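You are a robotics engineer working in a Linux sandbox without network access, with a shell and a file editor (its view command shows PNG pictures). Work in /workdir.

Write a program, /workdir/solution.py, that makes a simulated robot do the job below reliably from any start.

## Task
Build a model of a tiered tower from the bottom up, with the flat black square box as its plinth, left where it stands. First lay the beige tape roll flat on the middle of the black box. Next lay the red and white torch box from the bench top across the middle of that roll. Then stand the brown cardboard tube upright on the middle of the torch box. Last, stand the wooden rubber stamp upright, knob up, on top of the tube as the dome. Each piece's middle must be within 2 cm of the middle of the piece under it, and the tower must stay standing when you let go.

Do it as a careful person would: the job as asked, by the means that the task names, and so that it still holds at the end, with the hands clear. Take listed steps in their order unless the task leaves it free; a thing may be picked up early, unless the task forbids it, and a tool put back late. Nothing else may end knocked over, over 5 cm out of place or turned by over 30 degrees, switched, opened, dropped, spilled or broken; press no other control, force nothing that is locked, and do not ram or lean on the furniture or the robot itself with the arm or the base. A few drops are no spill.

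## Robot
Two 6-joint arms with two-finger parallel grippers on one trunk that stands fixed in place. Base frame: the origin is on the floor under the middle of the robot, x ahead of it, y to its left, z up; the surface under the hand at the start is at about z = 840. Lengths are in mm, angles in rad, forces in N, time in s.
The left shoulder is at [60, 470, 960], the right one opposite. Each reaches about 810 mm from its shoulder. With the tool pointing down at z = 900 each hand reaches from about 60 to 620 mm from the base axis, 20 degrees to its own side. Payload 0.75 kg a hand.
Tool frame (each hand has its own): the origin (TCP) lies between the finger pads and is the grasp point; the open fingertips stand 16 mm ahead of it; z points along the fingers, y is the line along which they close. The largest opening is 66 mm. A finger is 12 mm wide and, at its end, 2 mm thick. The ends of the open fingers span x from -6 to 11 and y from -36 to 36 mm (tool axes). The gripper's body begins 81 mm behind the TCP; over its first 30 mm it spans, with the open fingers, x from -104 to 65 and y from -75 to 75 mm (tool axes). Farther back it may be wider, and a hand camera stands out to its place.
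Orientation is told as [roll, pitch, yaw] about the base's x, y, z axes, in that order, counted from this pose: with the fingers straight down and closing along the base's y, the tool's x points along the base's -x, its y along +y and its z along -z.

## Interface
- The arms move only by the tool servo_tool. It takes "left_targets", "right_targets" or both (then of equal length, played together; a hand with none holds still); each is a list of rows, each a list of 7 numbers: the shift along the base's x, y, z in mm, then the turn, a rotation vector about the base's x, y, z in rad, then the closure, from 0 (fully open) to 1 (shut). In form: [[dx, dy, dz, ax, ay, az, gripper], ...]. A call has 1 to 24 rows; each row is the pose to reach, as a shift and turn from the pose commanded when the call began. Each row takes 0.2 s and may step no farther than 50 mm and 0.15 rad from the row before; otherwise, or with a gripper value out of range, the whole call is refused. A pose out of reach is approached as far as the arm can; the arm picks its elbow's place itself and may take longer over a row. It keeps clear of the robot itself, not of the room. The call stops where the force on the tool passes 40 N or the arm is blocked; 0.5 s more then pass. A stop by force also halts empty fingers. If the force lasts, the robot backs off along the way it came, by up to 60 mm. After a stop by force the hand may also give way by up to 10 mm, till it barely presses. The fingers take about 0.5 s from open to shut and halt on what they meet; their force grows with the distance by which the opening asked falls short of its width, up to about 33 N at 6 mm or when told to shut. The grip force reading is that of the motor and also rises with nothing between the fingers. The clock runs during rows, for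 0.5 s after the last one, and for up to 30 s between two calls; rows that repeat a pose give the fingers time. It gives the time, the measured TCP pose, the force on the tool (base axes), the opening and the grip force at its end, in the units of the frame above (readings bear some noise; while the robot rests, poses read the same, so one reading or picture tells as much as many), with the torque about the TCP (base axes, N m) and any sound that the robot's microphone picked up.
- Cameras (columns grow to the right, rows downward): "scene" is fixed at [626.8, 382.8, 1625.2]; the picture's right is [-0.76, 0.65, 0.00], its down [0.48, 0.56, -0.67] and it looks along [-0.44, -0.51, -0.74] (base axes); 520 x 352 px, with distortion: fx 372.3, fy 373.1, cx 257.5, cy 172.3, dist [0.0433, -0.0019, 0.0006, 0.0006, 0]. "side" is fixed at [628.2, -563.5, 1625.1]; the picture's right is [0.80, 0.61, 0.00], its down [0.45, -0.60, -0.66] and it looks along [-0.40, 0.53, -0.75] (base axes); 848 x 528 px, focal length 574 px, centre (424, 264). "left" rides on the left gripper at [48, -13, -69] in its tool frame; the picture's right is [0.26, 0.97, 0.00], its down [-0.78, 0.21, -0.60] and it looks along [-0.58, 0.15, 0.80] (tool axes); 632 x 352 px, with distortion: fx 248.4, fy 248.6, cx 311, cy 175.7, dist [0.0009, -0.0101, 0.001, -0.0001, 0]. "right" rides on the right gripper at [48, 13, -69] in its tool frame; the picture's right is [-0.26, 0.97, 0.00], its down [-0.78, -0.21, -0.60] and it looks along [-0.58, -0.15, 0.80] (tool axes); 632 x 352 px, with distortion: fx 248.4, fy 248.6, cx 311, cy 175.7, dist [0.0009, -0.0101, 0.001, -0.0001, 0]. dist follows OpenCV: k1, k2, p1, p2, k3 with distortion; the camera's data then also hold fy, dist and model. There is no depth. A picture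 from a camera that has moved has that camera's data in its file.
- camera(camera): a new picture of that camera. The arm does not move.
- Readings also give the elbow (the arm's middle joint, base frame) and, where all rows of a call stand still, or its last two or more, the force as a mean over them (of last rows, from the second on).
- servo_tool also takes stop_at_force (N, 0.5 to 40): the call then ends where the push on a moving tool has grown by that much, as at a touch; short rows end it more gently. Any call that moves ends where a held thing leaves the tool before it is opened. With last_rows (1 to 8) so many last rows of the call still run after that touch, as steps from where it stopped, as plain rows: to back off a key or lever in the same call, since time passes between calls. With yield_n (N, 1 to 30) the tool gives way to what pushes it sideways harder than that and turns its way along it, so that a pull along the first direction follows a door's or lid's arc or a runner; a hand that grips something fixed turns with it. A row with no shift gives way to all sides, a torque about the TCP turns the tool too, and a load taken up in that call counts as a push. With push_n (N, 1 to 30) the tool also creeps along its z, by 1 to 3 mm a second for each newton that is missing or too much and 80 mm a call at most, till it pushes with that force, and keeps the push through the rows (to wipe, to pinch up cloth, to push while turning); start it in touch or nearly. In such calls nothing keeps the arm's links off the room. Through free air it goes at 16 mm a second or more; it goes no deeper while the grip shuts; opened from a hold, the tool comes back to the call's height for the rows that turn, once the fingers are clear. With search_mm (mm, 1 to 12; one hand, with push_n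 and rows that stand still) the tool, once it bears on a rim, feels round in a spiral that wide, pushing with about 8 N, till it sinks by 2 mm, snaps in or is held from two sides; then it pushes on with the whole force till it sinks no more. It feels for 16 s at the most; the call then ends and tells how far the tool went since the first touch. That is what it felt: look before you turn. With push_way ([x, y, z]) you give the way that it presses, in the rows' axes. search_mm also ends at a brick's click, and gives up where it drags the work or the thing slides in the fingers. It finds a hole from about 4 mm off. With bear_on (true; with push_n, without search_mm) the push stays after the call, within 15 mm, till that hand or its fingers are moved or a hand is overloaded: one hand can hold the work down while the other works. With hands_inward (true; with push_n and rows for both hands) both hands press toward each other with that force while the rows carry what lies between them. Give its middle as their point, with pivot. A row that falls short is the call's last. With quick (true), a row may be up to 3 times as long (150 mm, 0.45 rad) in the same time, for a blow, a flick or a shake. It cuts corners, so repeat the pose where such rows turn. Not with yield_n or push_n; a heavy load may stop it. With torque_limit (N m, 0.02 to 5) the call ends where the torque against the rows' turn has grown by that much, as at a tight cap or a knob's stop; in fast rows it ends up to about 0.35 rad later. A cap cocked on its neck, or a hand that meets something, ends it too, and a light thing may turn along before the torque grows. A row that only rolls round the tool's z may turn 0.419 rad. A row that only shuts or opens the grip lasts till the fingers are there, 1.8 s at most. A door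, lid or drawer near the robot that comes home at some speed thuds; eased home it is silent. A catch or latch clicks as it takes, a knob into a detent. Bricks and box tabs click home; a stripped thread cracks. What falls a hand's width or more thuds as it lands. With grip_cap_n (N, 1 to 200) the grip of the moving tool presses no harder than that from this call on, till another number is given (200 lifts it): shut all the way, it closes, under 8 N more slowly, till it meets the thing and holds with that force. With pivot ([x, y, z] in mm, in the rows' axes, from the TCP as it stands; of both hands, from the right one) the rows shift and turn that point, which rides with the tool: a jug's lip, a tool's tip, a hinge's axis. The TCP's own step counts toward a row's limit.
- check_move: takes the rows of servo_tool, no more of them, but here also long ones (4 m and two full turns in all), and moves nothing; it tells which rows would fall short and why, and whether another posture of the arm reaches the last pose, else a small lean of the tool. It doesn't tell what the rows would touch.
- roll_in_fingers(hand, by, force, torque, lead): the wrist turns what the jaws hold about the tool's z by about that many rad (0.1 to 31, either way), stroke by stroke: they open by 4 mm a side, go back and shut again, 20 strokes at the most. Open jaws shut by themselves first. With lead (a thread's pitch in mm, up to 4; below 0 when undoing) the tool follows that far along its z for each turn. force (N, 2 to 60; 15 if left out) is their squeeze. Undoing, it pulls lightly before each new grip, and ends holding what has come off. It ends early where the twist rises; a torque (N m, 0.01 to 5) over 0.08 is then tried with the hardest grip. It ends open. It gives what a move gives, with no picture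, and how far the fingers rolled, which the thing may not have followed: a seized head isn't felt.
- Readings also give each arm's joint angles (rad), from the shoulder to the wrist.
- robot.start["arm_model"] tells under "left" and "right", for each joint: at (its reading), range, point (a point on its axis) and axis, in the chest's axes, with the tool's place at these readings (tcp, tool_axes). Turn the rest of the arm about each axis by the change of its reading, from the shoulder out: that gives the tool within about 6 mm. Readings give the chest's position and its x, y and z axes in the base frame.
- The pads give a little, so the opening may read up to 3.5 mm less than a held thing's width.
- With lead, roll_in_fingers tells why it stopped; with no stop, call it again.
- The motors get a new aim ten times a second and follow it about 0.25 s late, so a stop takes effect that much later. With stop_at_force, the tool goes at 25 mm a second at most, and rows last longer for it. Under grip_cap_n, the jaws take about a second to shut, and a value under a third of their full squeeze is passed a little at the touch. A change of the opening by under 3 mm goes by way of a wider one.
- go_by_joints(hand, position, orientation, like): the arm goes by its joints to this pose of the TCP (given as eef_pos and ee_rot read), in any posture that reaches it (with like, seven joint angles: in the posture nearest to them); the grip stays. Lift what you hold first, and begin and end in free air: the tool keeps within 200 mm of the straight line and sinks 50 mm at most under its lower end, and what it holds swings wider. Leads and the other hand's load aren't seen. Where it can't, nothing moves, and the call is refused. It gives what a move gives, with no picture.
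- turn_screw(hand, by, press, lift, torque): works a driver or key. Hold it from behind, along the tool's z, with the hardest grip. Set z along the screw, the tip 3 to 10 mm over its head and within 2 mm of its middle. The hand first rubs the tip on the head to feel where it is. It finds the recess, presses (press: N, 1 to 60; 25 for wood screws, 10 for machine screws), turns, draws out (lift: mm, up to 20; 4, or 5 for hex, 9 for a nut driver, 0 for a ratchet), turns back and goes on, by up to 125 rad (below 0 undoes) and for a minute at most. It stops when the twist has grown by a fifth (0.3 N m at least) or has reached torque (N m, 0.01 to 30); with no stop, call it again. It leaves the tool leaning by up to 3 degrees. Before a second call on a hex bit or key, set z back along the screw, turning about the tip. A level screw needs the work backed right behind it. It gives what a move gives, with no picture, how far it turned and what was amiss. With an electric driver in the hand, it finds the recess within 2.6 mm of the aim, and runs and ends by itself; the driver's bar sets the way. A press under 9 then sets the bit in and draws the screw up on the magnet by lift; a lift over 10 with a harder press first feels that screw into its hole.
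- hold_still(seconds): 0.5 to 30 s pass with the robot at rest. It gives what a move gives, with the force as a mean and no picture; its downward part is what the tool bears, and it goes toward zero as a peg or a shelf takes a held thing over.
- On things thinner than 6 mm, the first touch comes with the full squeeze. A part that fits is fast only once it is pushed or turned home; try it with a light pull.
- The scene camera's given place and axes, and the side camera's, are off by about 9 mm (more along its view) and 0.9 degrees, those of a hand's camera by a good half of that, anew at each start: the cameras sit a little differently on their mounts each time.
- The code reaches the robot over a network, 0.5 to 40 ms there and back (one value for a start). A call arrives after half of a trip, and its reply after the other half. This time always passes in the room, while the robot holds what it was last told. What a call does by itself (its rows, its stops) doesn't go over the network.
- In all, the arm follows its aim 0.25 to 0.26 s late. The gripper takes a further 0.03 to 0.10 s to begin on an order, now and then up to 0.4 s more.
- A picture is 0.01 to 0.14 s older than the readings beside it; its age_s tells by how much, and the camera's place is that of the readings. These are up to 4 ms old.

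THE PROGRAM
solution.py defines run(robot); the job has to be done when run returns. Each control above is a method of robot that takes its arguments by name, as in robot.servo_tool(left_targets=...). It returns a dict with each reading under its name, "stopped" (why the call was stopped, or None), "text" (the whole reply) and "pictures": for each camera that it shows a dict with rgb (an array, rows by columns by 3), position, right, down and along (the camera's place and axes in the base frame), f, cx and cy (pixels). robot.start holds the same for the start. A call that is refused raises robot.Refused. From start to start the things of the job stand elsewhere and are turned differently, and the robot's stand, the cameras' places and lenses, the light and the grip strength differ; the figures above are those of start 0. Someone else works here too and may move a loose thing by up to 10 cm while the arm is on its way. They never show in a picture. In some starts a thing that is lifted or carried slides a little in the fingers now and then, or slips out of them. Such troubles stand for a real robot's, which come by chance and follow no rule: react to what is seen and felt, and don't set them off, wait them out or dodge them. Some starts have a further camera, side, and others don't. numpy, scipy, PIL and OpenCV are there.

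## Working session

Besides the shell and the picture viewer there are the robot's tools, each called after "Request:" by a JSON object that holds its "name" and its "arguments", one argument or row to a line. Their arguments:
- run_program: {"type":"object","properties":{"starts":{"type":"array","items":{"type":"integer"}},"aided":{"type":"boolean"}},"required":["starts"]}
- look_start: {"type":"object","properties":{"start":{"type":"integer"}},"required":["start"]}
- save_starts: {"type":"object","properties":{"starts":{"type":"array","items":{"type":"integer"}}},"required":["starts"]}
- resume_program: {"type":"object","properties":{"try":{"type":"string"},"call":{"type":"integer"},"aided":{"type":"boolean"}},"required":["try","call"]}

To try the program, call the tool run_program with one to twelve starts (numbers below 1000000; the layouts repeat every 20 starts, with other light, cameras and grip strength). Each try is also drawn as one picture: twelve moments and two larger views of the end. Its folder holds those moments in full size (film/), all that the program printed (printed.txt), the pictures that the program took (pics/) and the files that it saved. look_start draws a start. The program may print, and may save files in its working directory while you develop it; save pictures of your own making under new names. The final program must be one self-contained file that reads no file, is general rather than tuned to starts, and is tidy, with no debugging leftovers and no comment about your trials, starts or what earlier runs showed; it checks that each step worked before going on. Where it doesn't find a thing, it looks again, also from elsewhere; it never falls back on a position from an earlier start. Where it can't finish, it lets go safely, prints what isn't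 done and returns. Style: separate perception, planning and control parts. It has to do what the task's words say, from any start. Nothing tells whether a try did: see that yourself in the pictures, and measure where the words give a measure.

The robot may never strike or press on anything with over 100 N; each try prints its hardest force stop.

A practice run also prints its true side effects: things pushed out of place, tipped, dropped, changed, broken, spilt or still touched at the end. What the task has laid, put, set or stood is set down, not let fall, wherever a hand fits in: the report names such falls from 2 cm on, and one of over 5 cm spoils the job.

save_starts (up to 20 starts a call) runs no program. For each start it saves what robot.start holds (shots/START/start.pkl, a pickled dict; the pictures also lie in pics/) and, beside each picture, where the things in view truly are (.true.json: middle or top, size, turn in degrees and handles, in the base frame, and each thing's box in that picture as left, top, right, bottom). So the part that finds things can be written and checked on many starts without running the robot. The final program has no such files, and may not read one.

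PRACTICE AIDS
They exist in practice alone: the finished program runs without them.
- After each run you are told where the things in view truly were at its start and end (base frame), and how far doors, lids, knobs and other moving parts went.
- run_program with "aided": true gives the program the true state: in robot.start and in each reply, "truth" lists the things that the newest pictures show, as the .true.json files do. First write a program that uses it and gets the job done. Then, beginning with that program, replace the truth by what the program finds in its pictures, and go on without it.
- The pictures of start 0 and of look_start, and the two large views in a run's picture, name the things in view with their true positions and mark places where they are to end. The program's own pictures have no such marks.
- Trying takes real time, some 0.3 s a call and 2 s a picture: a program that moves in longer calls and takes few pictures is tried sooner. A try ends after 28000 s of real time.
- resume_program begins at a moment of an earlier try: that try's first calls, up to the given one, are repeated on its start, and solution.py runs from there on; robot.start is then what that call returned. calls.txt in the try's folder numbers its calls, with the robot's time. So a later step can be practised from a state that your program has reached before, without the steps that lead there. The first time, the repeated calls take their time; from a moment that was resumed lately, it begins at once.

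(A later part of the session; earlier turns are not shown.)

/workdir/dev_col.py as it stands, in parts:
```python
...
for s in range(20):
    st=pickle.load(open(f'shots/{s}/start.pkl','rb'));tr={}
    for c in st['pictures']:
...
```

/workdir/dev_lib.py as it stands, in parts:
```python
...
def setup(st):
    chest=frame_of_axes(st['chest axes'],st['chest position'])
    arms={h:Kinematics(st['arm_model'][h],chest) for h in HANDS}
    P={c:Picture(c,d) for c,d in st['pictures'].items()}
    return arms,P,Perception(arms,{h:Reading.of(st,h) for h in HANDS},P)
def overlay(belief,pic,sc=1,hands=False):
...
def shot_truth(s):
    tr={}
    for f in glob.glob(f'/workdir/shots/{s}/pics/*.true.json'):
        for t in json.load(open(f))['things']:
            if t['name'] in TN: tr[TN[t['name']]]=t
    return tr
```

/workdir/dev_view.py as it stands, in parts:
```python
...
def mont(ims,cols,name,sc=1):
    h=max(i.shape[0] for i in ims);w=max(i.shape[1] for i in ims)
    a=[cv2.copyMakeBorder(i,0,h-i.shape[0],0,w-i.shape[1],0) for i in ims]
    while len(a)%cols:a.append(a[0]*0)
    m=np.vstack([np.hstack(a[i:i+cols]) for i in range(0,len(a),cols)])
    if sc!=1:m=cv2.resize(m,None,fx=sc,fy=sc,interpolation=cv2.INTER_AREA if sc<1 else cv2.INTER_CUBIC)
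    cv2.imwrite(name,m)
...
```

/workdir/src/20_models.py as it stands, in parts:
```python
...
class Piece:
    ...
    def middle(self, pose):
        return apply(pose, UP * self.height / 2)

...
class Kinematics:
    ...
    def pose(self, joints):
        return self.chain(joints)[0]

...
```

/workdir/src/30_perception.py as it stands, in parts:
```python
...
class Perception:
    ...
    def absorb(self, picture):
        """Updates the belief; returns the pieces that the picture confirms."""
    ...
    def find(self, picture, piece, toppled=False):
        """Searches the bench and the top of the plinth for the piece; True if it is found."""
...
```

```bash
cd /workdir && cat src/20_models.py && cat dev_lib.py dev_view.py
```

```text
# ======================================================================================
# Models of the pieces and of the robot
# ======================================================================================

@dataclass(eq=False)
class Piece:
    """A piece of the tower. Its frame is at the middle of its foot, with z up."""
    name: str
    solids: list
    height: float
    body: np.ndarray       # points inside it
    colours: list          # ranges of (hue, paleness, lightness), see Picture.likeness
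    symmetry: int          # it looks the same so many times in a turn about z; 0 if round
    toppled: tuple = ()    # its poses on a surface at z = 0 when it has fallen over

    def distance(self, pose, points):
        local = apply(inv(pose), points)
        return np.min([solid.distance(local) for solid in self.solids], axis=0)

    def middle(self, pose):
        return apply(pose, UP * self.height / 2)

    def top(self, pose):
        return apply(pose, UP * self.height)


def lying(axis, angle, foot_height, length):
    rotation = turn(np.array(axis) * angle)
    return frame(rotation, UP * foot_height - rotation[:, 2] * [1, 1, 0] * length / 2)


PLINTH = Piece(
    "black box", [Block(199, 219, 0, 49.5)], 50,
    corners(np.linspace(-88, 88, 5), np.linspace(-98, 98, 5), [46]),
    [((0.18, 0.6), (0.5, 1.05), (-4, -0.3))], 2)
ROLL = Piece(
    "tape roll", [Ring(52.5, 38, 47.5)], 48,
    np.vstack([circle(45, 45, 16), circle(45, 20, 8)]),
    [((0.18, 0.55), (0.58, 1.0), (-0.45, 1.2))], 0,
    (lying((0, 1, 0), np.pi / 2, 52.5, 48),))
TORCH = Piece(
    "torch box", [Block(140, 50, 0, 50)], 50,
    corners(np.linspace(-60, 60, 5), (-17, 0, 17), (18, 44)),
    [((-3, -0.25), (0.05, 0.85), (-2.2, 0.3)), ((0.15, 0.6), (0.85, 1.2), (0.6, 1.6))], 2,
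    (lying((0, 1, 0), np.pi / 2, 70, 50),))
TUBE = Piece(
    "cardboard tube", [Ring(16.5, 13.1, 104)], 104,
    np.vstack([circle(10, z, 4) for z in np.linspace(10, 96, 6)]),
    [((-0.15, 0.24), (0.4, 0.75), (-1.1, 0.5))], 0,
    (lying((0, 1, 0), np.pi / 2, 16.5, 104),))
STAMP = Piece(
    "rubber stamp",
    [Block(61, 30.5, 2.3, 15.1),
     Lathe([(15.5, 8.2), (28, 7.1), (37, 7.1), (45, 9.7), (53, 14.5), (61, 15.8), (70, 14.6),
            (77.5, 7.3), (78, 0)])], 78,
    np.vstack([corners((-24, -8, 8, 24), (-9, 9), [12]), circle(9, 56, 5), circle(9, 68, 5),
               corners([0], [0], (26, 38, 48))]),
    [((-0.02, 0.32), (0.42, 0.75), (-0.5, 0.9))], 2,
    (lying((1, 0, 0), np.pi / 2, 15.8, 78), lying((0, 1, 0), 1.89, 34, 78)))
TOWER = (PLINTH, ROLL, TORCH, TUBE, STAMP)

FULL_OPENING = 66.0
# One finger in the tool's axes, with y counted outward from its inner face.
FINGER_EDGES = (((9.5, 0, 14.7), (0, -0.3, 14.1)),
                ((-1, 0, 11.3), (-13, 3.3, -22)),
                ((10, 2.8, 12.3), (15.9, 14.8, -16.5)))
FINGER_PARTS = (np.vstack([corners((-0.5, 10), (0, 2.3), [15]),
                           corners((-15, 18.5), (2, 19), [-27])]),
                np.vstack([corners((-14, 18), (2, 19), [-22]),
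                           corners((-22, 31), (2, 40), (-38, -81))]))
FINGERS = {side: [Convex(part * [1, side, 1]) for part in FINGER_PARTS] for side in (-1, 1)}
HAND_BODY = (Convex(corners((-30, 40), (-75, 75), (-111, -81))),
             Convex(corners((-104, -30), (-32, 32), (-135, -81))),
             Convex(corners((-38, 38), (-36, 36), (-225, -111))))
CAMERA_HOUSING = Convex(corners((42, 66), (-30, 30), (-111, -66)))
LINK = Convex(corners((-35, 35), (-35, 35), (-20, 320)))


def hand_parts(opening):
    """The hand's convex parts, each with its pose in the tool frame."""
    fingers = [(part, frame(position=(0, side * opening / 2, 0)))
               for side in (-1, 1) for part in FINGERS[side]]
    return fingers + [(part, np.eye(4)) for part in HAND_BODY]


class Kinematics:
    """Poses from joint angles and back, for an arm whose last three axes meet in a point."""
    JOINTS = [0, 1, 3, 4, 5, 6]
    WRIST_BEND = 4

    def __init__(self, model, chest):
        pick = self.JOINTS
        self.axes = unit(np.array(model["axis"])[pick]) @ chest[:3, :3].T
        self.points = apply(chest, np.array(model["point"])[pick])
        self.limits = np.array(model["range"])[pick]
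        self.tool = chest @ frame_of_axes(model["tool_axes"], model["tcp"])
        self.zero = np.array(model["at"])[pick]
        straight = self.zero * [1, 1, 1, 0, 0, 0]
        self.tool, self.axes, self.points = self.chain(straight)
        self.zero = straight
        self.shoulder, self.elbow, self.wrist = self.points[[1, 2, 4]]
        self.wrist_in_tool = apply(inv(self.tool), self.wrist)
        self.upper_arm = norm(self.elbow - self.shoulder)
        self.forearm = norm(self.wrist - self.elbow)

    def chain(self, joints):
        """The tool's pose, and every joint's axis and a point on it."""
        motion, axes, points = np.eye(4), [], []
        for axis, point, angle in zip(self.axes, self.points, joints - self.zero):
            axes.append(motion[:3, :3] @ axis)
            points.append(apply(motion, point))
            rotation = turn(axis * angle)
            motion = motion @ frame(rotation, point - rotation @ point)
        return motion @ self.tool, np.array(axes), np.array(points)

    def pose(self, joints):
        return self.chain(joints)[0]

    def heading(self, point):
        return np.arctan2(point[1] - self.shoulder[1], point[0] - self.shoulder[0])

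    def slack(self, pose):
        """How much farther the wrist could stretch at this pose."""
        stretch = norm(apply(pose, self.wrist_in_tool) - self.shoulder)
        return self.upper_arm + self.forearm - stretch

    def joints(self, pose):
        """The posture with the elbow up and the wrist bent forward, or None."""
        def angle_about(axis, start, end):
            start, end = start - axis * (axis @ start), end - axis * (axis @ end)
            return np.arctan2(np.linalg.det([axis, start, end]), start @ end)

        if self.slack(pose) < 1:
            return None
        a, b = self.upper_arm, self.forearm
        goal = apply(pose, self.wrist_in_tool) - self.shoulder
        upper, lower = self.elbow - self.shoulder, self.wrist - self.elbow
        swing = angle_about(self.axes[0], upper + lower, goal)
        bent = angle_about(self.axes[2], upper, lower)
        bend = np.arccos(np.clip((goal @ goal - a * a - b * b) / (2 * a * b), -1, 1))
        elbow = np.sign(bent) * bend - bent
        swung, folded = turn(self.axes[0] * swing), turn(self.axes[2] * elbow)
        lift = angle_about(self.axes[1], upper + folded @ lower, swung.T @ goal)
        rest = (swung @ turn(self.axes[1] * lift) @ folded).T @ pose[:3, :3] @ self.tool[:3, :3].T
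        roll_axis, bend_axis, spin_axis = self.axes[3:]
        pointing = rest @ spin_axis
        wrist = np.arccos(np.clip(pointing @ spin_axis, -1, 1))
        roll = angle_about(roll_axis, turn(bend_axis * wrist) @ spin_axis, pointing)
        rest = (turn(roll_axis * roll) @ turn(bend_axis * wrist)).T @ rest
        spin = angle_about(spin_axis, bend_axis, rest @ bend_axis)
        joints = self.zero + [swing, lift, elbow, roll, wrist, spin]
        if (joints < self.limits[:, 0] + 0.08).any() or (joints > self.limits[:, 1] - 0.08).any():
            return None
        return joints

    def links(self, joints):
        """The poses of the upper arm and of the forearm, with z along them."""
        _, axes, points = self.chain(joints)
        poses = []
        for start, end in (points[[1, 2]], points[[2, 4]]):
            along = unit(end - start)
            poses.append(frame_of_axes([np.cross(axes[1], along), axes[1], along], start))
        return poses


@dataclass
class Reading:
    """What the motors of one arm tell."""
    pose: np.ndarray
    joints: np.ndarray
    opening: float

    @classmethod
    def of(cls, reply, hand):
        rotation = Rotation.from_euler("xyz", reply[hand + "_ee_rot"]).as_matrix()
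        return cls(frame(rotation @ facing(0, 0), reply[hand + "_eef_pos"]),
                   np.array(reply[hand + "_joint angles"])[Kinematics.JOINTS],
                   reply[hand + "_opening"])


import glob,pickle,json,time,sys
for _f in sorted(glob.glob('/workdir/src/[1-5]*.py')): exec(compile(open(_f).read(),_f,'exec'))
from dev_view import mont,pics
np.set_printoptions(precision=2,suppress=True,linewidth=200)
TN={'flat dark box':PLINTH,'beige tape roll':ROLL,'torch box':TORCH,'empty label core':TUBE,'rubber stamp':STAMP}
def setup(st):
    chest=frame_of_axes(st['chest axes'],st['chest position'])
    arms={h:Kinematics(st['arm_model'][h],chest) for h in HANDS}
    P={c:Picture(c,d) for c,d in st['pictures'].items()}
    return arms,P,Perception(arms,{h:Reading.of(st,h) for h in HANDS},P)
def overlay(belief,pic,sc=1,hands=False):
    im=cv2.resize(pic.rgb[:,:,::-1].astype(np.uint8),None,fx=sc,fy=sc,interpolation=cv2.INTER_CUBIC);v=View(belief,pic)
    for b in belief.pieces()+([pic.camera] if pic.camera in HANDS else []):
        X,t=v.outline(b,4);s=v.visible(X,b)
        if not s.any():continue
        u,n,d=v.normals(X[s],t[s]);w=pic.nearest_edges(u,n,np.hypot(.8,np.minimum(.35*pic.focal[0]/d,1.5)))[1]
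        for q,ww in zip(u,w):
            x,y=np.rint((q+.5)*sc-.5).astype(int);im[max(y-1,0):y+1,max(x-1,0):x+1]=(0,255,0) if ww>.5 else (0,0,255)
    if hands:
        g=np.mgrid[4:pic.size[0]-4:4,4:pic.size[1]-4:4].reshape(2,-1).T;X=apply(v.camera,np.c_[(g-pic.centre)/pic.focal,np.ones(len(g))]*1500)
        v.screens=[s for s in v.screens if s[0] in HANDS]
        for x,y in g[~v.visible(X,None)]: im[int(y*sc),int(x*sc)]=(255,255,0)
    return im
def shot_truth(s):
    tr={}
    for f in glob.glob(f'/workdir/shots/{s}/pics/*.true.json'):
        for t in json.load(open(f))['things']:
            if t['name'] in TN: tr[TN[t['name']]]=t
    return tr
import pickle,cv2,numpy as np,sys
def pics(run):
    L=pickle.load(open(f'runs/{run}/log.pkl','rb')); out=[]; last=L[0][1]
    for n,r in L:
        if 'left_eef_pos' in r: last=r
        for c,p in r['pictures'].items(): out.append((c,p,last,r.get('truth'),n))
    return out
def proj(p,X):
    R=np.array([p['right'],p['down'],p['along']]);Y=(np.asarray(X)-p['position'])@R.T
    z=np.maximum(Y[:,2],1);x=Y[:,0]/z;y=Y[:,1]/z
    return np.c_[p['f']*x+p['cx'],p['f']*y+p['cy']]
def mont(ims,cols,name,sc=1):
    h=max(i.shape[0] for i in ims);w=max(i.shape[1] for i in ims)
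    a=[cv2.copyMakeBorder(i,0,h-i.shape[0],0,w-i.shape[1],0) for i in ims]
    while len(a)%cols:a.append(a[0]*0)
    m=np.vstack([np.hstack(a[i:i+cols]) for i in range(0,len(a),cols)])
    if sc!=1:m=cv2.resize(m,None,fx=sc,fy=sc,interpolation=cv2.INTER_AREA if sc<1 else cv2.INTER_CUBIC)
    cv2.imwrite(name,m)
if __name__=='__main__':
    P=pics(sys.argv[1]);ims=[]
    for i,(c,p,st,tr,n) in enumerate(P):
        if c!=sys.argv[2]:continue
        im=p['rgb'][:,:,::-1].copy()
        for t in tr:
            if t['name']=='flat dark box':
                a=np.radians(t['yaw']);R=np.array([[np.cos(a),-np.sin(a),0],[np.sin(a),np.cos(a),0],[0,0,1]])
                X=(np.array([[1,1,1],[1,-1,1],[-1,-1,1],[-1,1,1]])*t['size']/2)@R.T+t['centre']
                cv2.polylines(im,[proj(p,X).astype(np.int32)],True,(0,255,0),1)
        cv2.putText(im,str(i),(5,20),0,.7,(0,255,255),2);ims.append(im)
    mont(ims[1:],3,'v/a.png',.8)
```

```bash
cd /workdir && cat src/30_perception.py
```

```text
# ======================================================================================
# Perception
# ======================================================================================

class Picture:
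    """One picture with its lens, its edges and its colours."""
    DIRECTIONS = 12
    SPREADS = (5, 2.5, 1)      # px that an edge is smeared over, from coarse to fine
    FAINT = 2.5                # Lab units a pixel at which an edge counts half

    def __init__(self, camera, data):
        self.camera = camera
        self.focal = np.array([data["f"], data.get("fy", data["f"])])
        self.centre = np.array([data["cx"], data["cy"]])
        self.distortion = data.get("dist", np.zeros(5))
        self.pose = frame_of_axes([data["right"], data["down"], data["along"]], data["position"])
        self.rgb = np.asarray(data["rgb"], np.float32)
        self.size = np.array(self.rgb.shape[1::-1])
        self.lab = cv2.GaussianBlur(cv2.cvtColor(self.rgb / 255, cv2.COLOR_RGB2Lab), (0, 0), 0.7)
        self.bench_colour = None
        self._maps, self._likeness = None, {}

    def project(self, pose, points):
        """Pixels and depths of points, for the camera at that pose."""
        local = (points - pose[:3, 3]) @ pose[:3, :3]
        depth = local[..., 2]
        x, y = (np.clip(local[..., i] / np.maximum(depth, 5), -1.8, 1.8) for i in (0, 1))
        k1, k2, p1, p2, k3 = self.distortion
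        r = x * x + y * y
        radial = 1 + r * (k1 + r * (k2 + r * k3))
        bent = np.stack([x * radial + 2 * p1 * x * y + p2 * (r + 2 * x * x),
                         y * radial + 2 * p2 * x * y + p1 * (r + 2 * y * y)], -1)
        return bent * self.focal + self.centre, depth

    def shows(self, pixels, depth):
        return (depth > 20) & (pixels > 3).all(-1) & (pixels < self.size - 4).all(-1)

    def index(self, pixels):
        """Rows and columns of the nearest pixels."""
        whole = np.clip(np.rint(pixels).astype(int), 0, self.size - 1)
        return whole[..., 1], whole[..., 0]

    def edge_evidence(self, level, pixels, normals):
        """From 0 to 1: whether there is an edge with that normal near each pixel."""
        if self._maps is None:
            self._maps = self._edge_maps()
        angle = np.arctan2(normals[..., 1], normals[..., 0])
        direction = np.rint(angle * self.DIRECTIONS / np.pi).astype(int) % self.DIRECTIONS
        return self._maps[level][(direction, *self.index(pixels))] / 255

    def _edge_maps(self):
        dx, dy = cv2.Sobel(self.lab, -1, 1, 0) / 8, cv2.Sobel(self.lab, -1, 0, 1) / 8
        xx, xy, yy = (cv2.transform(p, np.ones((1, 3))) for p in (dx * dx, dx * dy, dy * dy))
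        maps = [[] for _ in self.SPREADS]
        for angle in np.arange(self.DIRECTIONS) * np.pi / self.DIRECTIONS:
            c, s = float(np.cos(angle)), float(np.sin(angle))
            across = np.maximum(c * c * xx + 2 * c * s * xy + s * s * yy, 0)
            along = np.maximum(xx + yy - across, 0)
            sharp = (255 * self._worth(np.sqrt(across), np.sqrt(along))).astype(np.uint8)
            for level, spread in zip(maps, self.SPREADS):
                disc = cv2.getStructuringElement(cv2.MORPH_ELLIPSE, (int(spread) * 2 + 1,) * 2)
                wide = cv2.dilate(sharp, disc) if spread > 1 else sharp
                level.append(cv2.GaussianBlur(wide, (0, 0), 0.6 * spread))
        return np.array(maps)

    def _worth(self, across, along):
        power = np.maximum(across - 1.2 * along, 0) ** 2
        return power / (power + self.FAINT ** 2)

    def nearest_edges(self, pixels, normals, spread):
        """How far along each normal the likeliest edge lies, and the trust in it (0 to 1)."""
        reach = np.ceil(3 * spread.max()) + 1
        offsets = np.arange(-reach, reach + 0.1, 0.5)

        def profile(aside):
            start = pixels + aside * normals[:, ::-1] * [-1, 1]
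            at = (start[:, None] + offsets[:, None] * normals[:, None]).astype(np.float32)
            return cv2.remap(self.lab, at[..., 0], at[..., 1], cv2.INTER_LINEAR,
                             borderMode=cv2.BORDER_REPLICATE)

        left, middle, right = profile(-1), profile(0), profile(1)
        colours = (left + 2 * middle + right) / 4
        slope = cv2.GaussianBlur(norm(colours[:, 2:] - colours[:, :-2], axis=2), (3, 1), 0.8)
        before, here, after = slope[:, :-2], slope[:, 1:-1], slope[:, 2:]
        peak = (here > before) & (here >= after)
        curve = np.minimum(before - 2 * here + after, -1e-6)
        places = offsets[2:-2] + 0.25 * peak * (before - after) / curve
        worth = peak * self._worth(here, 0.7 * norm(right - left, axis=2)[:, 2:-2] / 2)
        worth *= np.exp(-0.5 * (places / spread[:, None]) ** 2)
        best = np.arange(len(pixels)), worth.argmax(1)
        return places[best], worth[best] / (worth[best] + 0.15)

    def wood_colour(self):
        """The typical colour of the orange bench top, or None if too little of it shows."""
        red, green, blue = cv2.blur(self.rgb, (5, 5)).reshape(-1, 3).T
        wood = (red > 50) & (blue < 0.3 * red) & (green > 0.35 * red) & (green < 0.8 * red)
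        return np.median(self.rgb.reshape(-1, 3)[wood], axis=0) if wood.mean() > 0.03 else None

    def likeness(self, piece):
        """From 0 to 1: how well each pixel's colour, told from the bench's, suits the piece."""
        if piece not in self._likeness:
            red, green, blue = cv2.split(cv2.GaussianBlur(self.rgb, (0, 0), 0.8) + 2)
            bench_red, bench_green, _ = self.bench_colour + 2
            features = (np.log(green / red * bench_red / bench_green),
                        blue / np.sqrt(red * green), np.log(green / bench_green))
            self._likeness[piece] = np.max([np.prod([
                np.clip(np.minimum(value - low, high - value) / soft + 0.7, 0, 1)
                for value, (low, high), soft in zip(features, ranges, (0.12, 0.12, 0.4))], axis=0)
                for ranges in piece.colours], axis=0)
        return self._likeness[piece]


class Belief:
    """A Gaussian belief about the arms' errors, the cameras' places and the pieces' poses."""
    JOINT_ERROR = np.radians([1.0, 1.0, 1.0, 3.0, 2.5, 1.2])
    JOINT_SAG = np.radians([0.0, 0.1, 0.1, 0.5, 0.8, 0.0])      # for 100 mm of lever
    JOINT_WOBBLE = np.radians([0.12, 0.15, 0.15, 0.3, 0.3, 0.3])
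    WOBBLE_TRAVEL = 0.5         # rad of motion over which the wobble becomes a new one

    def __init__(self, arms, readings, pictures):
        self.arms, self.readings = arms, readings
        self.values, self.slots, self.covariance = {}, {}, np.zeros((0, 0))
        self.known = set()      # pieces whose pose is believed
        self.loose = set()      # of these, the ones that may be a good way off it
        self.holder = {}        # the hand that holds a piece; its pose is then in that tool frame
        for hand in HANDS:
            self._add(("offset", hand), np.zeros(6), self.JOINT_ERROR)
            self._add(("sag", hand), np.zeros(6), self.JOINT_SAG)
            self._add(("wobble", hand), np.zeros(6), self.JOINT_WOBBLE)
            self._add(("base", hand), np.zeros(3), [3.0] * 3)
            self._add(("tip", hand), np.zeros(3), [2.0, 2.0, 3.5])
        for name, picture in pictures.items():
            if name in HANDS:
                mount = inv(readings[name].pose) @ picture.pose
                self._add(("camera", name), mount, [4.5] * 3 + [0.008] * 3)
            else:
                self._add(("camera", name), picture.pose, [11.0] * 3 + [0.014] * 3)
        for piece in TOWER:
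            self._add(piece, np.eye(4), np.zeros(6))

    def _add(self, key, value, spread):
        start = len(self.covariance)
        self.values[key], self.slots[key] = value, slice(start, start + len(spread))
        self.covariance = np.pad(self.covariance, (0, len(spread)))
        self.covariance[self.slots[key], self.slots[key]] = np.diag(np.square(spread))

    def copy(self):
        twin = object.__new__(Belief)
        twin.__dict__ = {name: value.copy() for name, value in self.__dict__.items()}
        return twin

    def stepped(self, step):
        """The values after a step through the space of all unknowns."""
        values = dict(self.values)
        for key, slot in self.slots.items():
            if step[slot].any():
                old = values[key]
                values[key] = nudged(old, step[slot]) if old.ndim == 2 else old + step[slot]
        return values

    # ---- poses that follow from the belief

    def joint_error(self, hand, joints, values=None):
        values = values or self.values
        tool, axes, points = self.arms[hand].chain(joints)
        arm = apply(tool, [0, 0, -100]) - points
        lever = (axes[:, 1] * arm[:, 0] - axes[:, 0] * arm[:, 1]) / 100
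        return values["offset", hand] + values["wobble", hand] + values["sag", hand] * lever

    def tool(self, hand, values=None):
        """Where the fingers truly are."""
        values = values or self.values
        arm, reading = self.arms[hand], self.readings[hand]
        true = arm.pose(reading.joints + self.joint_error(hand, reading.joints, values))
        flange = true @ inv(arm.pose(reading.joints)) @ reading.pose
        return shifted(flange, values["base", hand]) @ frame(position=values["tip", hand])

    def joints_for(self, hand, pose):
        """The joint readings at which the fingers truly have that pose, or None."""
        flange = shifted(pose @ frame(position=-self.values["tip", hand]),
                         -self.values["base", hand])
        joints = self.arms[hand].joints(flange)
        return None if joints is None else joints - self.joint_error(hand, joints)

    def camera(self, name, values=None):
        values = values or self.values
        own = values["camera", name]
        return self.tool(name, values) @ own if name in HANDS else own

    def pose(self, body, values=None):
        """The pose of a piece or of a hand."""
        values = values or self.values
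        if body in HANDS:
            return self.tool(body, values)
        if body in self.holder:
            return self.tool(self.holder[body], values) @ values[body]
        return values[body]

    def pieces(self):
        return [piece for piece in TOWER if piece in self.known]

    def _derivative(self, pose_of, keys):
        """How a pose shifts and turns with each unknown."""
        pose, size = pose_of(self.values), len(self.covariance)
        columns = np.zeros((6, size))
        for key in keys:
            for i in range(size)[self.slots[key]]:
                moved = pose_of(self.stepped(1e-3 * (np.arange(size) == i)))
                columns[:, i] = step_between(pose, moved) / 1e-3
        return columns

    def _arm_keys(self, hand):
        return [(kind, hand) for kind in ("offset", "sag", "wobble", "base", "tip") if hand]

    def motion(self, body, camera):
        """How a body moves against a camera with each unknown: a twist about the origin."""
        hand = body if body in HANDS else self.holder.get(body)
        body_keys = self._arm_keys(hand) + ([] if body in HANDS else [body])
        camera_keys = self._arm_keys(camera if camera in HANDS else None) + [("camera", camera)]
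        total = 0
        for sign, keys, pose_of in ((1, body_keys, lambda v: self.pose(body, v)),
                                    (-1, camera_keys, lambda v: self.camera(camera, v))):
            if hand == camera:
                keys = [key for key in keys if key not in self._arm_keys(hand)]
            twist = self._derivative(pose_of, keys)
            twist[:3] += np.cross(pose_of(self.values)[:3, 3], twist[3:].T).T
            total = total + sign * twist
        return total

    # ---- what happens between pictures

    def read(self, readings):
        for hand in HANDS:
            travel = norm(readings[hand].joints - self.readings[hand].joints)
            kept, slot = np.exp(-travel / self.WOBBLE_TRAVEL), self.slots["wobble", hand]
            self.values["wobble", hand] = self.values["wobble", hand] * kept
            self.covariance[slot] *= kept
            self.covariance[:, slot] *= kept
            self.covariance[slot, slot] += np.diag(self.JOINT_WOBBLE ** 2 * (1 - kept ** 2))
        self.readings = readings

    def doubt(self, piece, spread):
        """The piece may have moved by about that much (three shifts, three turns)."""
        self.covariance[self.slots[piece], self.slots[piece]] += np.diag(np.square(spread))
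        self.loose.add(piece)

    def put(self, piece, pose, spread):
        """Believes the piece to be free and near that pose, whatever was believed before."""
        self.forget(piece)
        self.known.add(piece)
        self.values[piece] = pose
        self.doubt(piece, spread)

    def forget(self, piece):
        self.known.discard(piece)
        self.loose.discard(piece)
        self.holder.pop(piece, None)
        self.covariance[self.slots[piece]] = 0
        self.covariance[:, self.slots[piece]] = 0

    def hand_over(self, piece, hand):
        """From now on the piece moves with that hand, or, with None, stays where it is."""
        def anew(values):
            pose = self.pose(piece, values)
            return inv(self.tool(hand, values)) @ pose if hand else pose

        change = np.eye(len(self.covariance))
        keys = self._arm_keys(hand or self.holder[piece]) + [piece]
        change[self.slots[piece]] = self._derivative(anew, keys)
        self.covariance = change @ self.covariance @ change.T
        self.values[piece] = anew(self.values)
        if hand:
            self.holder[piece] = hand
        else:
            del self.holder[piece]


class View:
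    """What a picture should show, by the belief."""

    def __init__(self, belief, picture, values=None):
        self.belief, self.picture = belief, picture
        self.camera = belief.camera(picture.camera, values)
        self.eye = self.camera[:3, 3]
        self.poses = {body: belief.pose(body, values) for body in [*belief.pieces(), *HANDS]}
        self.screens = [(piece, solid, inv(self.poses[piece]), -0.2)
                        for piece in belief.pieces() for solid in piece.solids]
        for hand, reading in belief.readings.items():
            own = hand == picture.camera
            for part, place in hand_parts(reading.opening)[:4 if own else None]:
                self.screens.append((hand, part, inv(self.poses[hand] @ place), 1.2 if own else 3))
            for link in [] if own else belief.arms[hand].links(reading.joints):
                self.screens.append((hand, LINK, inv(link), 3))

    def visible(self, points, body, inside=False):
        """Which points on (or inside) a body nothing hides."""
        seen = self.picture.shows(*self.picture.project(self.camera, points))
        for owner, solid, into, margin in self.screens:
            if owner == body and (inside or body in HANDS) or not seen.any():
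                continue
            seen[seen] = ~solid.hides(apply(into, self.eye), apply(into, points[seen]),
                                      -0.8 if owner == body else margin)
        return seen

    def outline(self, body, gap, pose=None):
        """Points about gap px apart on the edges of a piece or of the fingers, with tangents."""
        pose = self.poses[body] if pose is None else pose
        eye = apply(inv(pose), self.eye)
        if body in HANDS:
            half = np.array([0, self.belief.readings[body].opening / 2, 0])
            edges = [along_line((start + half) * [1, side, 1], (end + half) * [1, side, 1], 2)
                     for start, end in np.array(FINGER_EDGES) for side in (-1, 1)]
        else:
            spacing = gap * max(70, norm(eye - UP * body.height / 2)) / self.picture.focal[0]
            edges = [solid.outline(eye, spacing) for solid in body.solids]
        points, tangents = stacked(edges)
        return apply(pose, points), tangents @ pose[:3, :3].T

    def normals(self, points, tangents):
        """The pixels of edge points, the edges' normals there and the depths."""
        pixels, depth = self.picture.project(self.camera, points)
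        along = unit(self.picture.project(self.camera, points + 0.05 * tangents)[0] - pixels)
        return pixels, along[..., ::-1] * [-1, 1], depth

    def edges(self, bodies, motions, gap):
        """All visible edge points: body number, pixel, normal, depth, motion with the unknowns."""
        rows = []
        for number, body in enumerate(bodies):
            points, tangents = self.outline(body, gap)
            seen = self.visible(points, body)
            points, tangents = points[seen], tangents[seen]
            pixels, normals, depth = self.normals(points, tangents)
            shift = np.stack([self.picture.project(self.camera, points + 0.01 * axis)[0] - pixels
                              for axis in np.eye(3)], -1) / 0.01
            twist = np.concatenate([shift, np.cross(points[:, None], shift)], -1)
            rows.append((np.full(len(points), number), pixels, normals, depth,
                         twist @ motions[number]))
        return [np.concatenate(column) for column in zip(*rows)]

    def colour_match(self, piece):
        """The share of the piece that is in sight, and how well the colours there suit it."""
        points = apply(self.poses[piece], piece.body)
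        seen = self.visible(points, piece, inside=True)
        pixels, _ = self.picture.project(self.camera, points[seen])
        likeness = self.picture.likeness(piece)[self.picture.index(pixels)]
        return seen.mean(), likeness.mean() if seen.any() else 0.0


class Match:
    """The belief that best lays the outlines of some bodies on the edges in a picture."""
    FEWEST_POINTS = 20

    def __init__(self, belief, picture, bodies):
        self.belief, self.picture, self.bodies = belief, picture, bodies
        self.motions = [belief.motion(body, picture.camera) for body in bodies]
        spread, axes = np.linalg.eigh(belief.covariance)
        self.root = axes * np.sqrt(np.maximum(spread, 0))
        self.support = dict.fromkeys(bodies, 0.0)      # share of its outline found
        self.count = dict.fromkeys(bodies, 0)
        self.guess, self.information = self._search(), np.eye(len(self.root))
        for spread in (2.2, 1.5, 1.0, 0.8, 0.8):
            self._refine(spread)

    def _edges(self, guess, gap):
        view = View(self.belief, self.picture, self.belief.stepped(self.root @ guess))
        *rest, motion = view.edges(self.bodies, self.motions, gap)
        return *rest, motion @ self.root

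    def _search(self):
        """Tries many draws from the belief and breeds the best, on ever sharper edges."""
        nothing = np.zeros(len(self.root))
        _, pixels, normals, _, motion = self._edges(nothing, 6)
        if len(pixels) < 8:
            return nothing
        keep = np.unique(np.linspace(0, len(pixels) - 1, 160).astype(int))
        pixels, normals, motion = pixels[keep], normals[keep], motion[keep].reshape(-1, len(nothing))
        _, sizes, modes = np.linalg.svd(motion / np.sqrt(len(pixels)), full_matrices=False)
        sizes, modes = sizes[:8], modes[:8]
        if sizes[0] < 1.5:
            return nothing
        motion = motion @ modes.T
        random = np.random.default_rng(0)
        draws = random.normal(size=(2000 if sizes[0] > 5 else 400, len(sizes)))
        draws[0] = 0
        for level, scatter in ((0, 3), (0, 3), (1, 2), (1, 1.5), (1, 1.2), (2, 0.8), (2, 0.5)):
            moved = pixels + (draws @ motion.T).reshape(len(draws), -1, 2)
            found = self.picture.edge_evidence(level, moved, normals).sum(1)
            best = draws[np.argsort(0.15 * (draws ** 2).sum(1) - 3 * found / len(pixels) ** 0.5)[:25]]
            widths = 1 / np.sqrt(3 * (sizes / scatter) ** 2 + 8)
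            draws = np.vstack([best, np.repeat(best, 20, 0)
                               + widths * random.normal(size=(500, len(sizes)))])
        return best[0] @ modes

    def _refine(self, spread):
        """One Gauss-Newton step toward the edges within about spread px."""
        numbers, pixels, normals, depth, motion = self._edges(self.guess, 4)
        if len(pixels) < 8:
            return
        millimetre = self.picture.focal[0] / depth
        offsets, trust = self.picture.nearest_edges(
            pixels, normals, np.hypot(spread, np.minimum(0.35 * millimetre, 1.5)))
        weights = trust / (1.5 ** 2 + (1.2 * millimetre) ** 2)
        slopes = np.einsum("pi,pij->pj", normals, motion)
        self.information = slopes.T @ (slopes * weights[:, None]) + np.eye(len(self.guess))
        self.guess = self.guess + np.linalg.solve(
            self.information, slopes.T @ (weights * offsets) - self.guess)
        for number, body in enumerate(self.bodies):
            own = numbers == number
            self.count[body] = own.sum()
            self.support[body] = (trust[own] > 0.5).sum() / max(own.sum(), self.FEWEST_POINTS)

    def result(self):
        belief = self.belief.copy()
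        belief.values = belief.stepped(self.root @ self.guess)
        belief.covariance = self.root @ np.linalg.solve(self.information, self.root.T)
        belief.loose -= set(self.bodies)
        return belief


class Perception:
    """Keeps the belief true to the pictures, and finds pieces whose place is unknown."""
    SUPPORT = 0.6                                    # share of an outline that confirms a piece
    NUDGED = (7, 7, 0.5, 0.01, 0.01, 0.12)
    SPOTTED = (12, 12, 0.5, 0.004, 0.004, 0.15)
    TUMBLED = (12, 12, 4, 0.08, 0.08, 0.15)
    BENCH_AREA = ((200, 800), (-640, 640))

    def __init__(self, arms, readings, pictures):
        self.belief = Belief(arms, readings, pictures)
        self.bench_colours = {}

    def absorb(self, picture):
        """Updates the belief; returns the pieces that the picture confirms."""
        if self.bench_colours.get(picture.camera) is None:
            self.bench_colours[picture.camera] = picture.wood_colour()
        picture.bench_colour = self.bench_colours[picture.camera]
        if picture.camera in HANDS and picture.camera not in self.belief.holder.values():
            self._confirm(picture, [picture.camera], 0.8)
        view = View(self.belief, picture)
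        in_sight = [piece for piece in self.belief.pieces()
                    if view.visible(view.outline(piece, 4)[0], piece).sum() >= Match.FEWEST_POINTS]
        loose = [piece for piece in in_sight if piece in self.belief.loose]
        confirmed = self._confirm(picture, [p for p in in_sight if p not in loose], self.SUPPORT)
        for piece in loose:
            confirmed += self._confirm(picture, [piece], self.SUPPORT)
        return confirmed

    def _confirm(self, picture, bodies, support):
        """Matches the bodies together, leaving out those whose outline isn't there."""
        while bodies:
            match = Match(self.belief, picture, bodies)
            worst = min(bodies, key=match.support.get)
            if match.support[worst] >= support:
                self.belief = match.result()
                break
            bodies = [body for body in bodies if body != worst]
        return bodies

    def find(self, picture, piece, toppled=False):
        """Searches the bench and the top of the plinth for the piece; True if it is found."""
        if picture.bench_colour is None:
            return False
        best, best_score = None, 0.0
        for pose in self._candidates(picture, piece, toppled):
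            trial = self.belief.copy()
            trial.put(piece, pose, self.TUMBLED if toppled else self.SPOTTED)
            match = Match(trial, picture, [piece])
            trial = match.result()
            share, colour = View(trial, picture).colour_match(piece)
            score = match.support[piece] + 0.4 * colour
            if (match.support[piece] > 0.72 and match.count[piece] >= 30 and colour > 0.45
                    and share > 0.6 and score > best_score and self._has_room(trial, piece)):
                best, best_score = trial, score
        if best is not None:
            self.belief = best
        return best is not None

    @staticmethod
    def _has_room(belief, piece):
        points = apply(belief.pose(piece), piece.body)
        return all(other.distance(belief.pose(other), points).min() > -3
                   for other in belief.pieces() if other is not piece)

    def _spots(self):
        """A grid of points on the surfaces where a piece may rest."""
        spots = corners(*[np.arange(*span, 6) for span in self.BENCH_AREA], [BENCH_Z])
        if PLINTH in self.belief.known:
            covered = PLINTH.distance(self.belief.pose(PLINTH), spots + UP * 20) < 0
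            spots[covered, 2] += PLINTH.height
        return spots

    def _candidates(self, picture, piece, toppled):
        """The few poses where the picture has the piece's colours and roughly its outline."""
        belief = self.belief.copy()
        belief.forget(piece)
        view, spots = View(belief, picture), self._spots()
        likeness = picture.likeness(piece)
        spots = spots[view.visible(spots + UP * min(piece.height / 2, 30), piece)]
        headings = np.arange(0, 2 * np.pi, np.pi / 16)
        rests = [(np.eye(4), headings[:len(headings) // piece.symmetry] if piece.symmetry else [0])]
        rests += [(rest, headings) for rest in piece.toppled if toppled]
        found = []
        for rest, turns in rests:
            for heading in turns:
                pose = frame(turn(UP * heading)) @ rest
                pixels, depth = picture.project(view.camera, spots[:, None] + apply(pose, piece.body))
                shown = picture.shows(pixels, depth)
                colour = (likeness[picture.index(pixels)] * shown).sum(1) / np.maximum(
                    shown.sum(1), 0.7 * len(piece.body))
                hopeful = np.argsort(-colour)[:400]
                hopeful = hopeful[colour[hopeful] > 0.45]
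                tiles = np.floor(spots[hopeful] / 70) @ [1, 100, 10000]
                for tile in np.unique(tiles):
                    group = hopeful[tiles == tile]
                    scores = self._outline_scores(view, piece, pose, spots[group]) + 0.6 * colour[group]
                    found.append((scores.max(), shifted(pose, spots[group[scores.argmax()]])))
        chosen = []
        for _, pose in sorted(found, key=lambda entry: -entry[0]):
            if len(chosen) < 4 and all(norm(piece.middle(pose) - piece.middle(other)) > 18
                                       or abs(pose[:3, 2] @ other[:3, 2]) < 0.7 for other in chosen):
                chosen.append(pose)
        return chosen

    @staticmethod
    def _outline_scores(view, piece, pose, spots):
        middle = spots.mean(0)
        placed = shifted(pose, middle)
        points, tangents = view.outline(piece, 7, placed)
        eye, local = apply(inv(placed), view.eye), apply(inv(placed), points)
        seen = ~np.any([solid.hides(eye, local, -0.8) for solid in piece.solids], axis=0)
        pixels, normals, depth = view.normals(points[seen] + (spots - middle)[:, None], tangents[seen])
        shown = view.picture.shows(pixels, depth)
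        evidence = sum(view.picture.edge_evidence(level, pixels, normals) for level in (0, 1)) / 2
        return (evidence * shown).sum(1) / np.maximum(shown.sum(1), 0.7 * seen.sum() + 1)
```

```bash
cd /workdir && cat > dev_find.py <<'EOF'
from dev_lib import *
starts=[int(a) for a in sys.argv[1:]] or range(20)
ims=[]
for s in starts:
    st=pickle.load(open(f'shots/{s}/start.pkl','rb')); tr=shot_truth(s)
    line=''
    for cam in ('scene','side','left','right'):
        if cam not in st['pictures']: continue
        arms,P,per=setup(st); pic=P[cam]; t=time.process_time()
        per.absorb(pic); out=[]
        for p in TOWER:
            if per.find(pic,p):
                T=per.belief.pose(p); m=p.middle(T)
                if p in tr:
                    e=norm(m[:2]-np.array(tr[p]['centre'][:2])); out.append(f'{p.name[:4]}:{e:4.0f}'+('!' if e>45 else ' '))
                else: out.append(f'{p.name[:4]}:  ?? ')
            else: out.append(f'{p.name[:4]}:  -- ')
        print(s,f'{cam:5s}',' '.join(out),f'{time.process_time()-t:.1f}s',flush=True)
        cv2.imwrite(f'v/find_{s}_{cam}.png',overlay(per.belief,pic,2 if cam!='side' else 1.3))
EOF
export OMP_NUM_THREADS=1; (python dev_find.py 0 1 2 3 4 5 6 7 8 9 > v/f1.txt 2>&1 &  python dev_find.py 10 11 12 13 14 15 16 17 18 19 > v/f2.txt 2>&1; wait); cat v/f1.txt v/f2.txt
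```

```text
0 scene blac:  28  tape:  27  torc:  52! card:  34  rubb:  38  8.9s
0 side  blac:   8  tape:   9  torc:   7  card:   9  rubb:   9  11.0s
0 left  blac:  16  tape:  11  torc:  --  card:  15  rubb:  --  6.2s
0 right blac:  --  tape:  --  torc:  11  card:  --  rubb:  18  6.7s
1 scene blac:  16  tape:  13  torc:  20  card:  14  rubb:  25  7.9s
1 side  blac:   8  tape:   9  torc:  14  card:  10  rubb:   9  8.0s
1 left  blac:  --  tape:   2  torc:  --  card:   4  rubb:  --  5.1s
1 right blac:   1  tape:  --  torc:   6  card:  --  rubb:   7  6.1s
2 scene blac:  17  tape:  16  torc:  12  card:  22  rubb:  18  7.5s
2 side  blac:   8  tape:   7  torc:  14  card:   6  rubb:  15  8.7s
2 left  blac:  --  tape:   1  torc:  --  card:   6  rubb:  --  5.1s
2 right blac:  13  tape:  10  torc:   7  card:  --  rubb:  --  7.5s
3 scene blac:  16  tape:  13  torc:  14  card:  13  rubb:  13  8.0s
3 side  blac:  24  tape:  27  torc:  17  card:  19  rubb:  --  9.4s
3 left  blac:  --  tape:   3  torc:  --  card:   3  rubb:  --  6.1s
3 right blac:  --  tape:  --  torc:   3  card:  --  rubb:   2  6.7s
4 scene blac:  16  tape:  --  torc:  11  card:  31  rubb:  23  9.8s
4 side  blac:  10  tape:  --  torc:   4  card:  --  rubb:  --  11.2s
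4 left  blac:  --  tape:   8  torc:  --  card:  13  rubb:  --  6.4s
4 right blac:  --  tape:  --  torc:  --  card:  --  rubb:  23  6.0s
5 scene blac:  18  tape:  11  torc:  18  card:  15  rubb:  21  9.0s
5 side  blac:  12  tape:  15  torc:  24  card:  25  rubb:  --  8.7s
5 left  blac:  --  tape:   8  torc:  --  card:  10  rubb:  --  7.3s
5 right blac:  --  tape:  --  torc:   7  card:  --  rubb:  16  6.4s
6 scene blac:  20  tape:  20  torc:  21  card:  --  rubb:  22  7.3s
6 side  blac:   6  tape:   6  torc:  10  card:  10  rubb:  11  10.5s
6 left  blac:  --  tape:  13  torc:  --  card:  16  rubb:  --  6.2s
6 right blac:  --  tape:  --  torc:  --  card:  --  rubb:   8  5.1s
7 scene blac:   5  tape:   3  torc:   7  card:   2  rubb:  --  6.9s
7 side  blac:   5  tape:   4  torc:   5  card:   7  rubb:   6  8.8s
7 left  blac:  --  tape:   5  torc:  --  card:   6  rubb:  --  5.9s
7 right blac:  --  tape:  --  torc:  --  card:  --  rubb:  12  6.8s
8 scene blac:   7  tape:   8  torc:  12  card:   9  rubb:  11  7.6s
8 side  blac:   8  tape:  --  torc:  18  card:  26  rubb:  27  10.9s
8 left  blac:  --  tape:   8  torc:  --  card:  15  rubb:  --  7.1s
8 right blac:   2  tape:  --  torc:  12  card:  --  rubb:  11  8.3s
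9 scene blac:   5  tape:   5  torc:  20  card:  16  rubb:  18  9.4s
9 side  blac:  27  tape:  24  torc:  31  card:  25  rubb:  32  9.6s
9 left  blac:  --  tape:   3  torc:  --  card:   4  rubb:   6  6.5s
9 right blac:  17  tape:  --  torc:  16  card:  --  rubb:  16  8.0s
10 scene blac:  23  tape:  21  torc:  27  card:  --  rubb:  --  8.5s
10 side  blac:  10  tape:   9  torc:  25  card:  14  rubb:  26  11.8s
10 left  blac:  --  tape:  10  torc:  --  card:  16  rubb:  --  6.1s
10 right blac: 107! tape:  --  torc:  67! card:  --  rubb:  --  6.3s
11 scene blac:   5  tape:   5  torc:   6  card:   5  rubb:  12  7.5s
11 side  blac:  21  tape:  21  torc:  16  card:  21  rubb:  18  8.0s
11 left  blac:  --  tape:   5  torc:  --  card:   4  rubb:  --  4.6s
11 right blac:  --  tape:  --  torc:  --  card:  --  rubb:  --  4.6s
12 scene blac:   1  tape:   1  torc:   9  card:   2  rubb:   7  6.8s
12 side  blac:  11  tape:   5  torc:   3  card:   3  rubb:   4  9.4s
12 left  blac:  87! tape:  --  torc:  --  card:  71! rubb:  --  6.6s
12 right blac:  --  tape:  --  torc:   4  card:  --  rubb:   3  6.1s
13 scene blac:  12  tape:  --  torc:  10  card:  11  rubb:  10  10.5s
13 side  blac:  12  tape:  11  torc:  14  card:   8  rubb:  10  7.4s
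13 left  blac:  27  tape:  13  torc:  --  card:  21  rubb:  --  5.4s
13 right blac:  26  tape:  --  torc:  24  card:  --  rubb:  29  6.0s
14 scene blac:  29  tape:  30  torc:  35  card:  30  rubb:  --  8.4s
14 side  blac:   8  tape:   6  torc:  10  card:  12  rubb:  --  9.7s
14 left  blac:  13  tape:  --  torc:  --  card:  14  rubb:  --  6.7s
14 right blac:  --  tape:  --  torc:   6  card:  --  rubb:  --  8.0s
15 scene blac:   9  tape:  11  torc:  10  card:   9  rubb:  10  8.2s
15 side  blac:   4  tape:   2  torc:  17  card:  11  rubb:  21  9.3s
15 left  blac:  --  tape:  11  torc:  --  card:  13  rubb:  --  6.5s
15 right blac:  --  tape:  --  torc:  --  card:  --  rubb:  27  6.9s
16 scene blac:   8  tape:  10  torc:   3  card:  10  rubb:  --  8.8s
16 side  blac:  27  tape:  27  torc:  25  card:  --  rubb:  24  7.1s
16 left  blac:  --  tape:   5  torc:  --  card:  12  rubb:  --  6.6s
16 right blac:  --  tape:  --  torc:  29  card:  --  rubb:  23  5.8s
17 scene blac:  26  tape:  28  torc:  18  card:  24  rubb:  15  9.6s
17 side  blac:   3  tape:   2  torc:   6  card:   2  rubb:   7  8.1s
17 left  blac:  --  tape:   3  torc:  --  card:   4  rubb:  --  7.8s
17 right blac:  66! tape:  --  torc:  71! card:  --  rubb:  --  7.9s
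18 scene blac:  19  tape:  15  torc:  --  card:  --  rubb:  17  10.2s
18 side  blac:   1  tape:  --  torc:  11  card:   7  rubb:  10  10.0s
18 left  blac:  --  tape:   7  torc:  --  card:  11  rubb:  --  7.4s
18 right blac:  --  tape:  --  torc:  13  card:  --  rubb:  14  7.9s
19 scene blac:  20  tape:  22  torc:  23  card:  24  rubb:  25  11.7s
19 side  blac:  14  tape:  12  torc:  10  card:  13  rubb:  11  10.6s
19 left  blac:  --  tape:   4  torc:  --  card:  27  rubb:  --  7.7s
19 right blac:  14  tape:  --  torc:  15  card:  --  rubb:  13  7.5s
```

```bash
cd /workdir && python -c "
from dev_view import *
mont([cv2.imread(f'v/find_{n}.png') for n in ('10_right','12_left','17_right','0_scene','4_side','18_scene')],2,'v/a.png',.75)"
```

```text
(no output)
```

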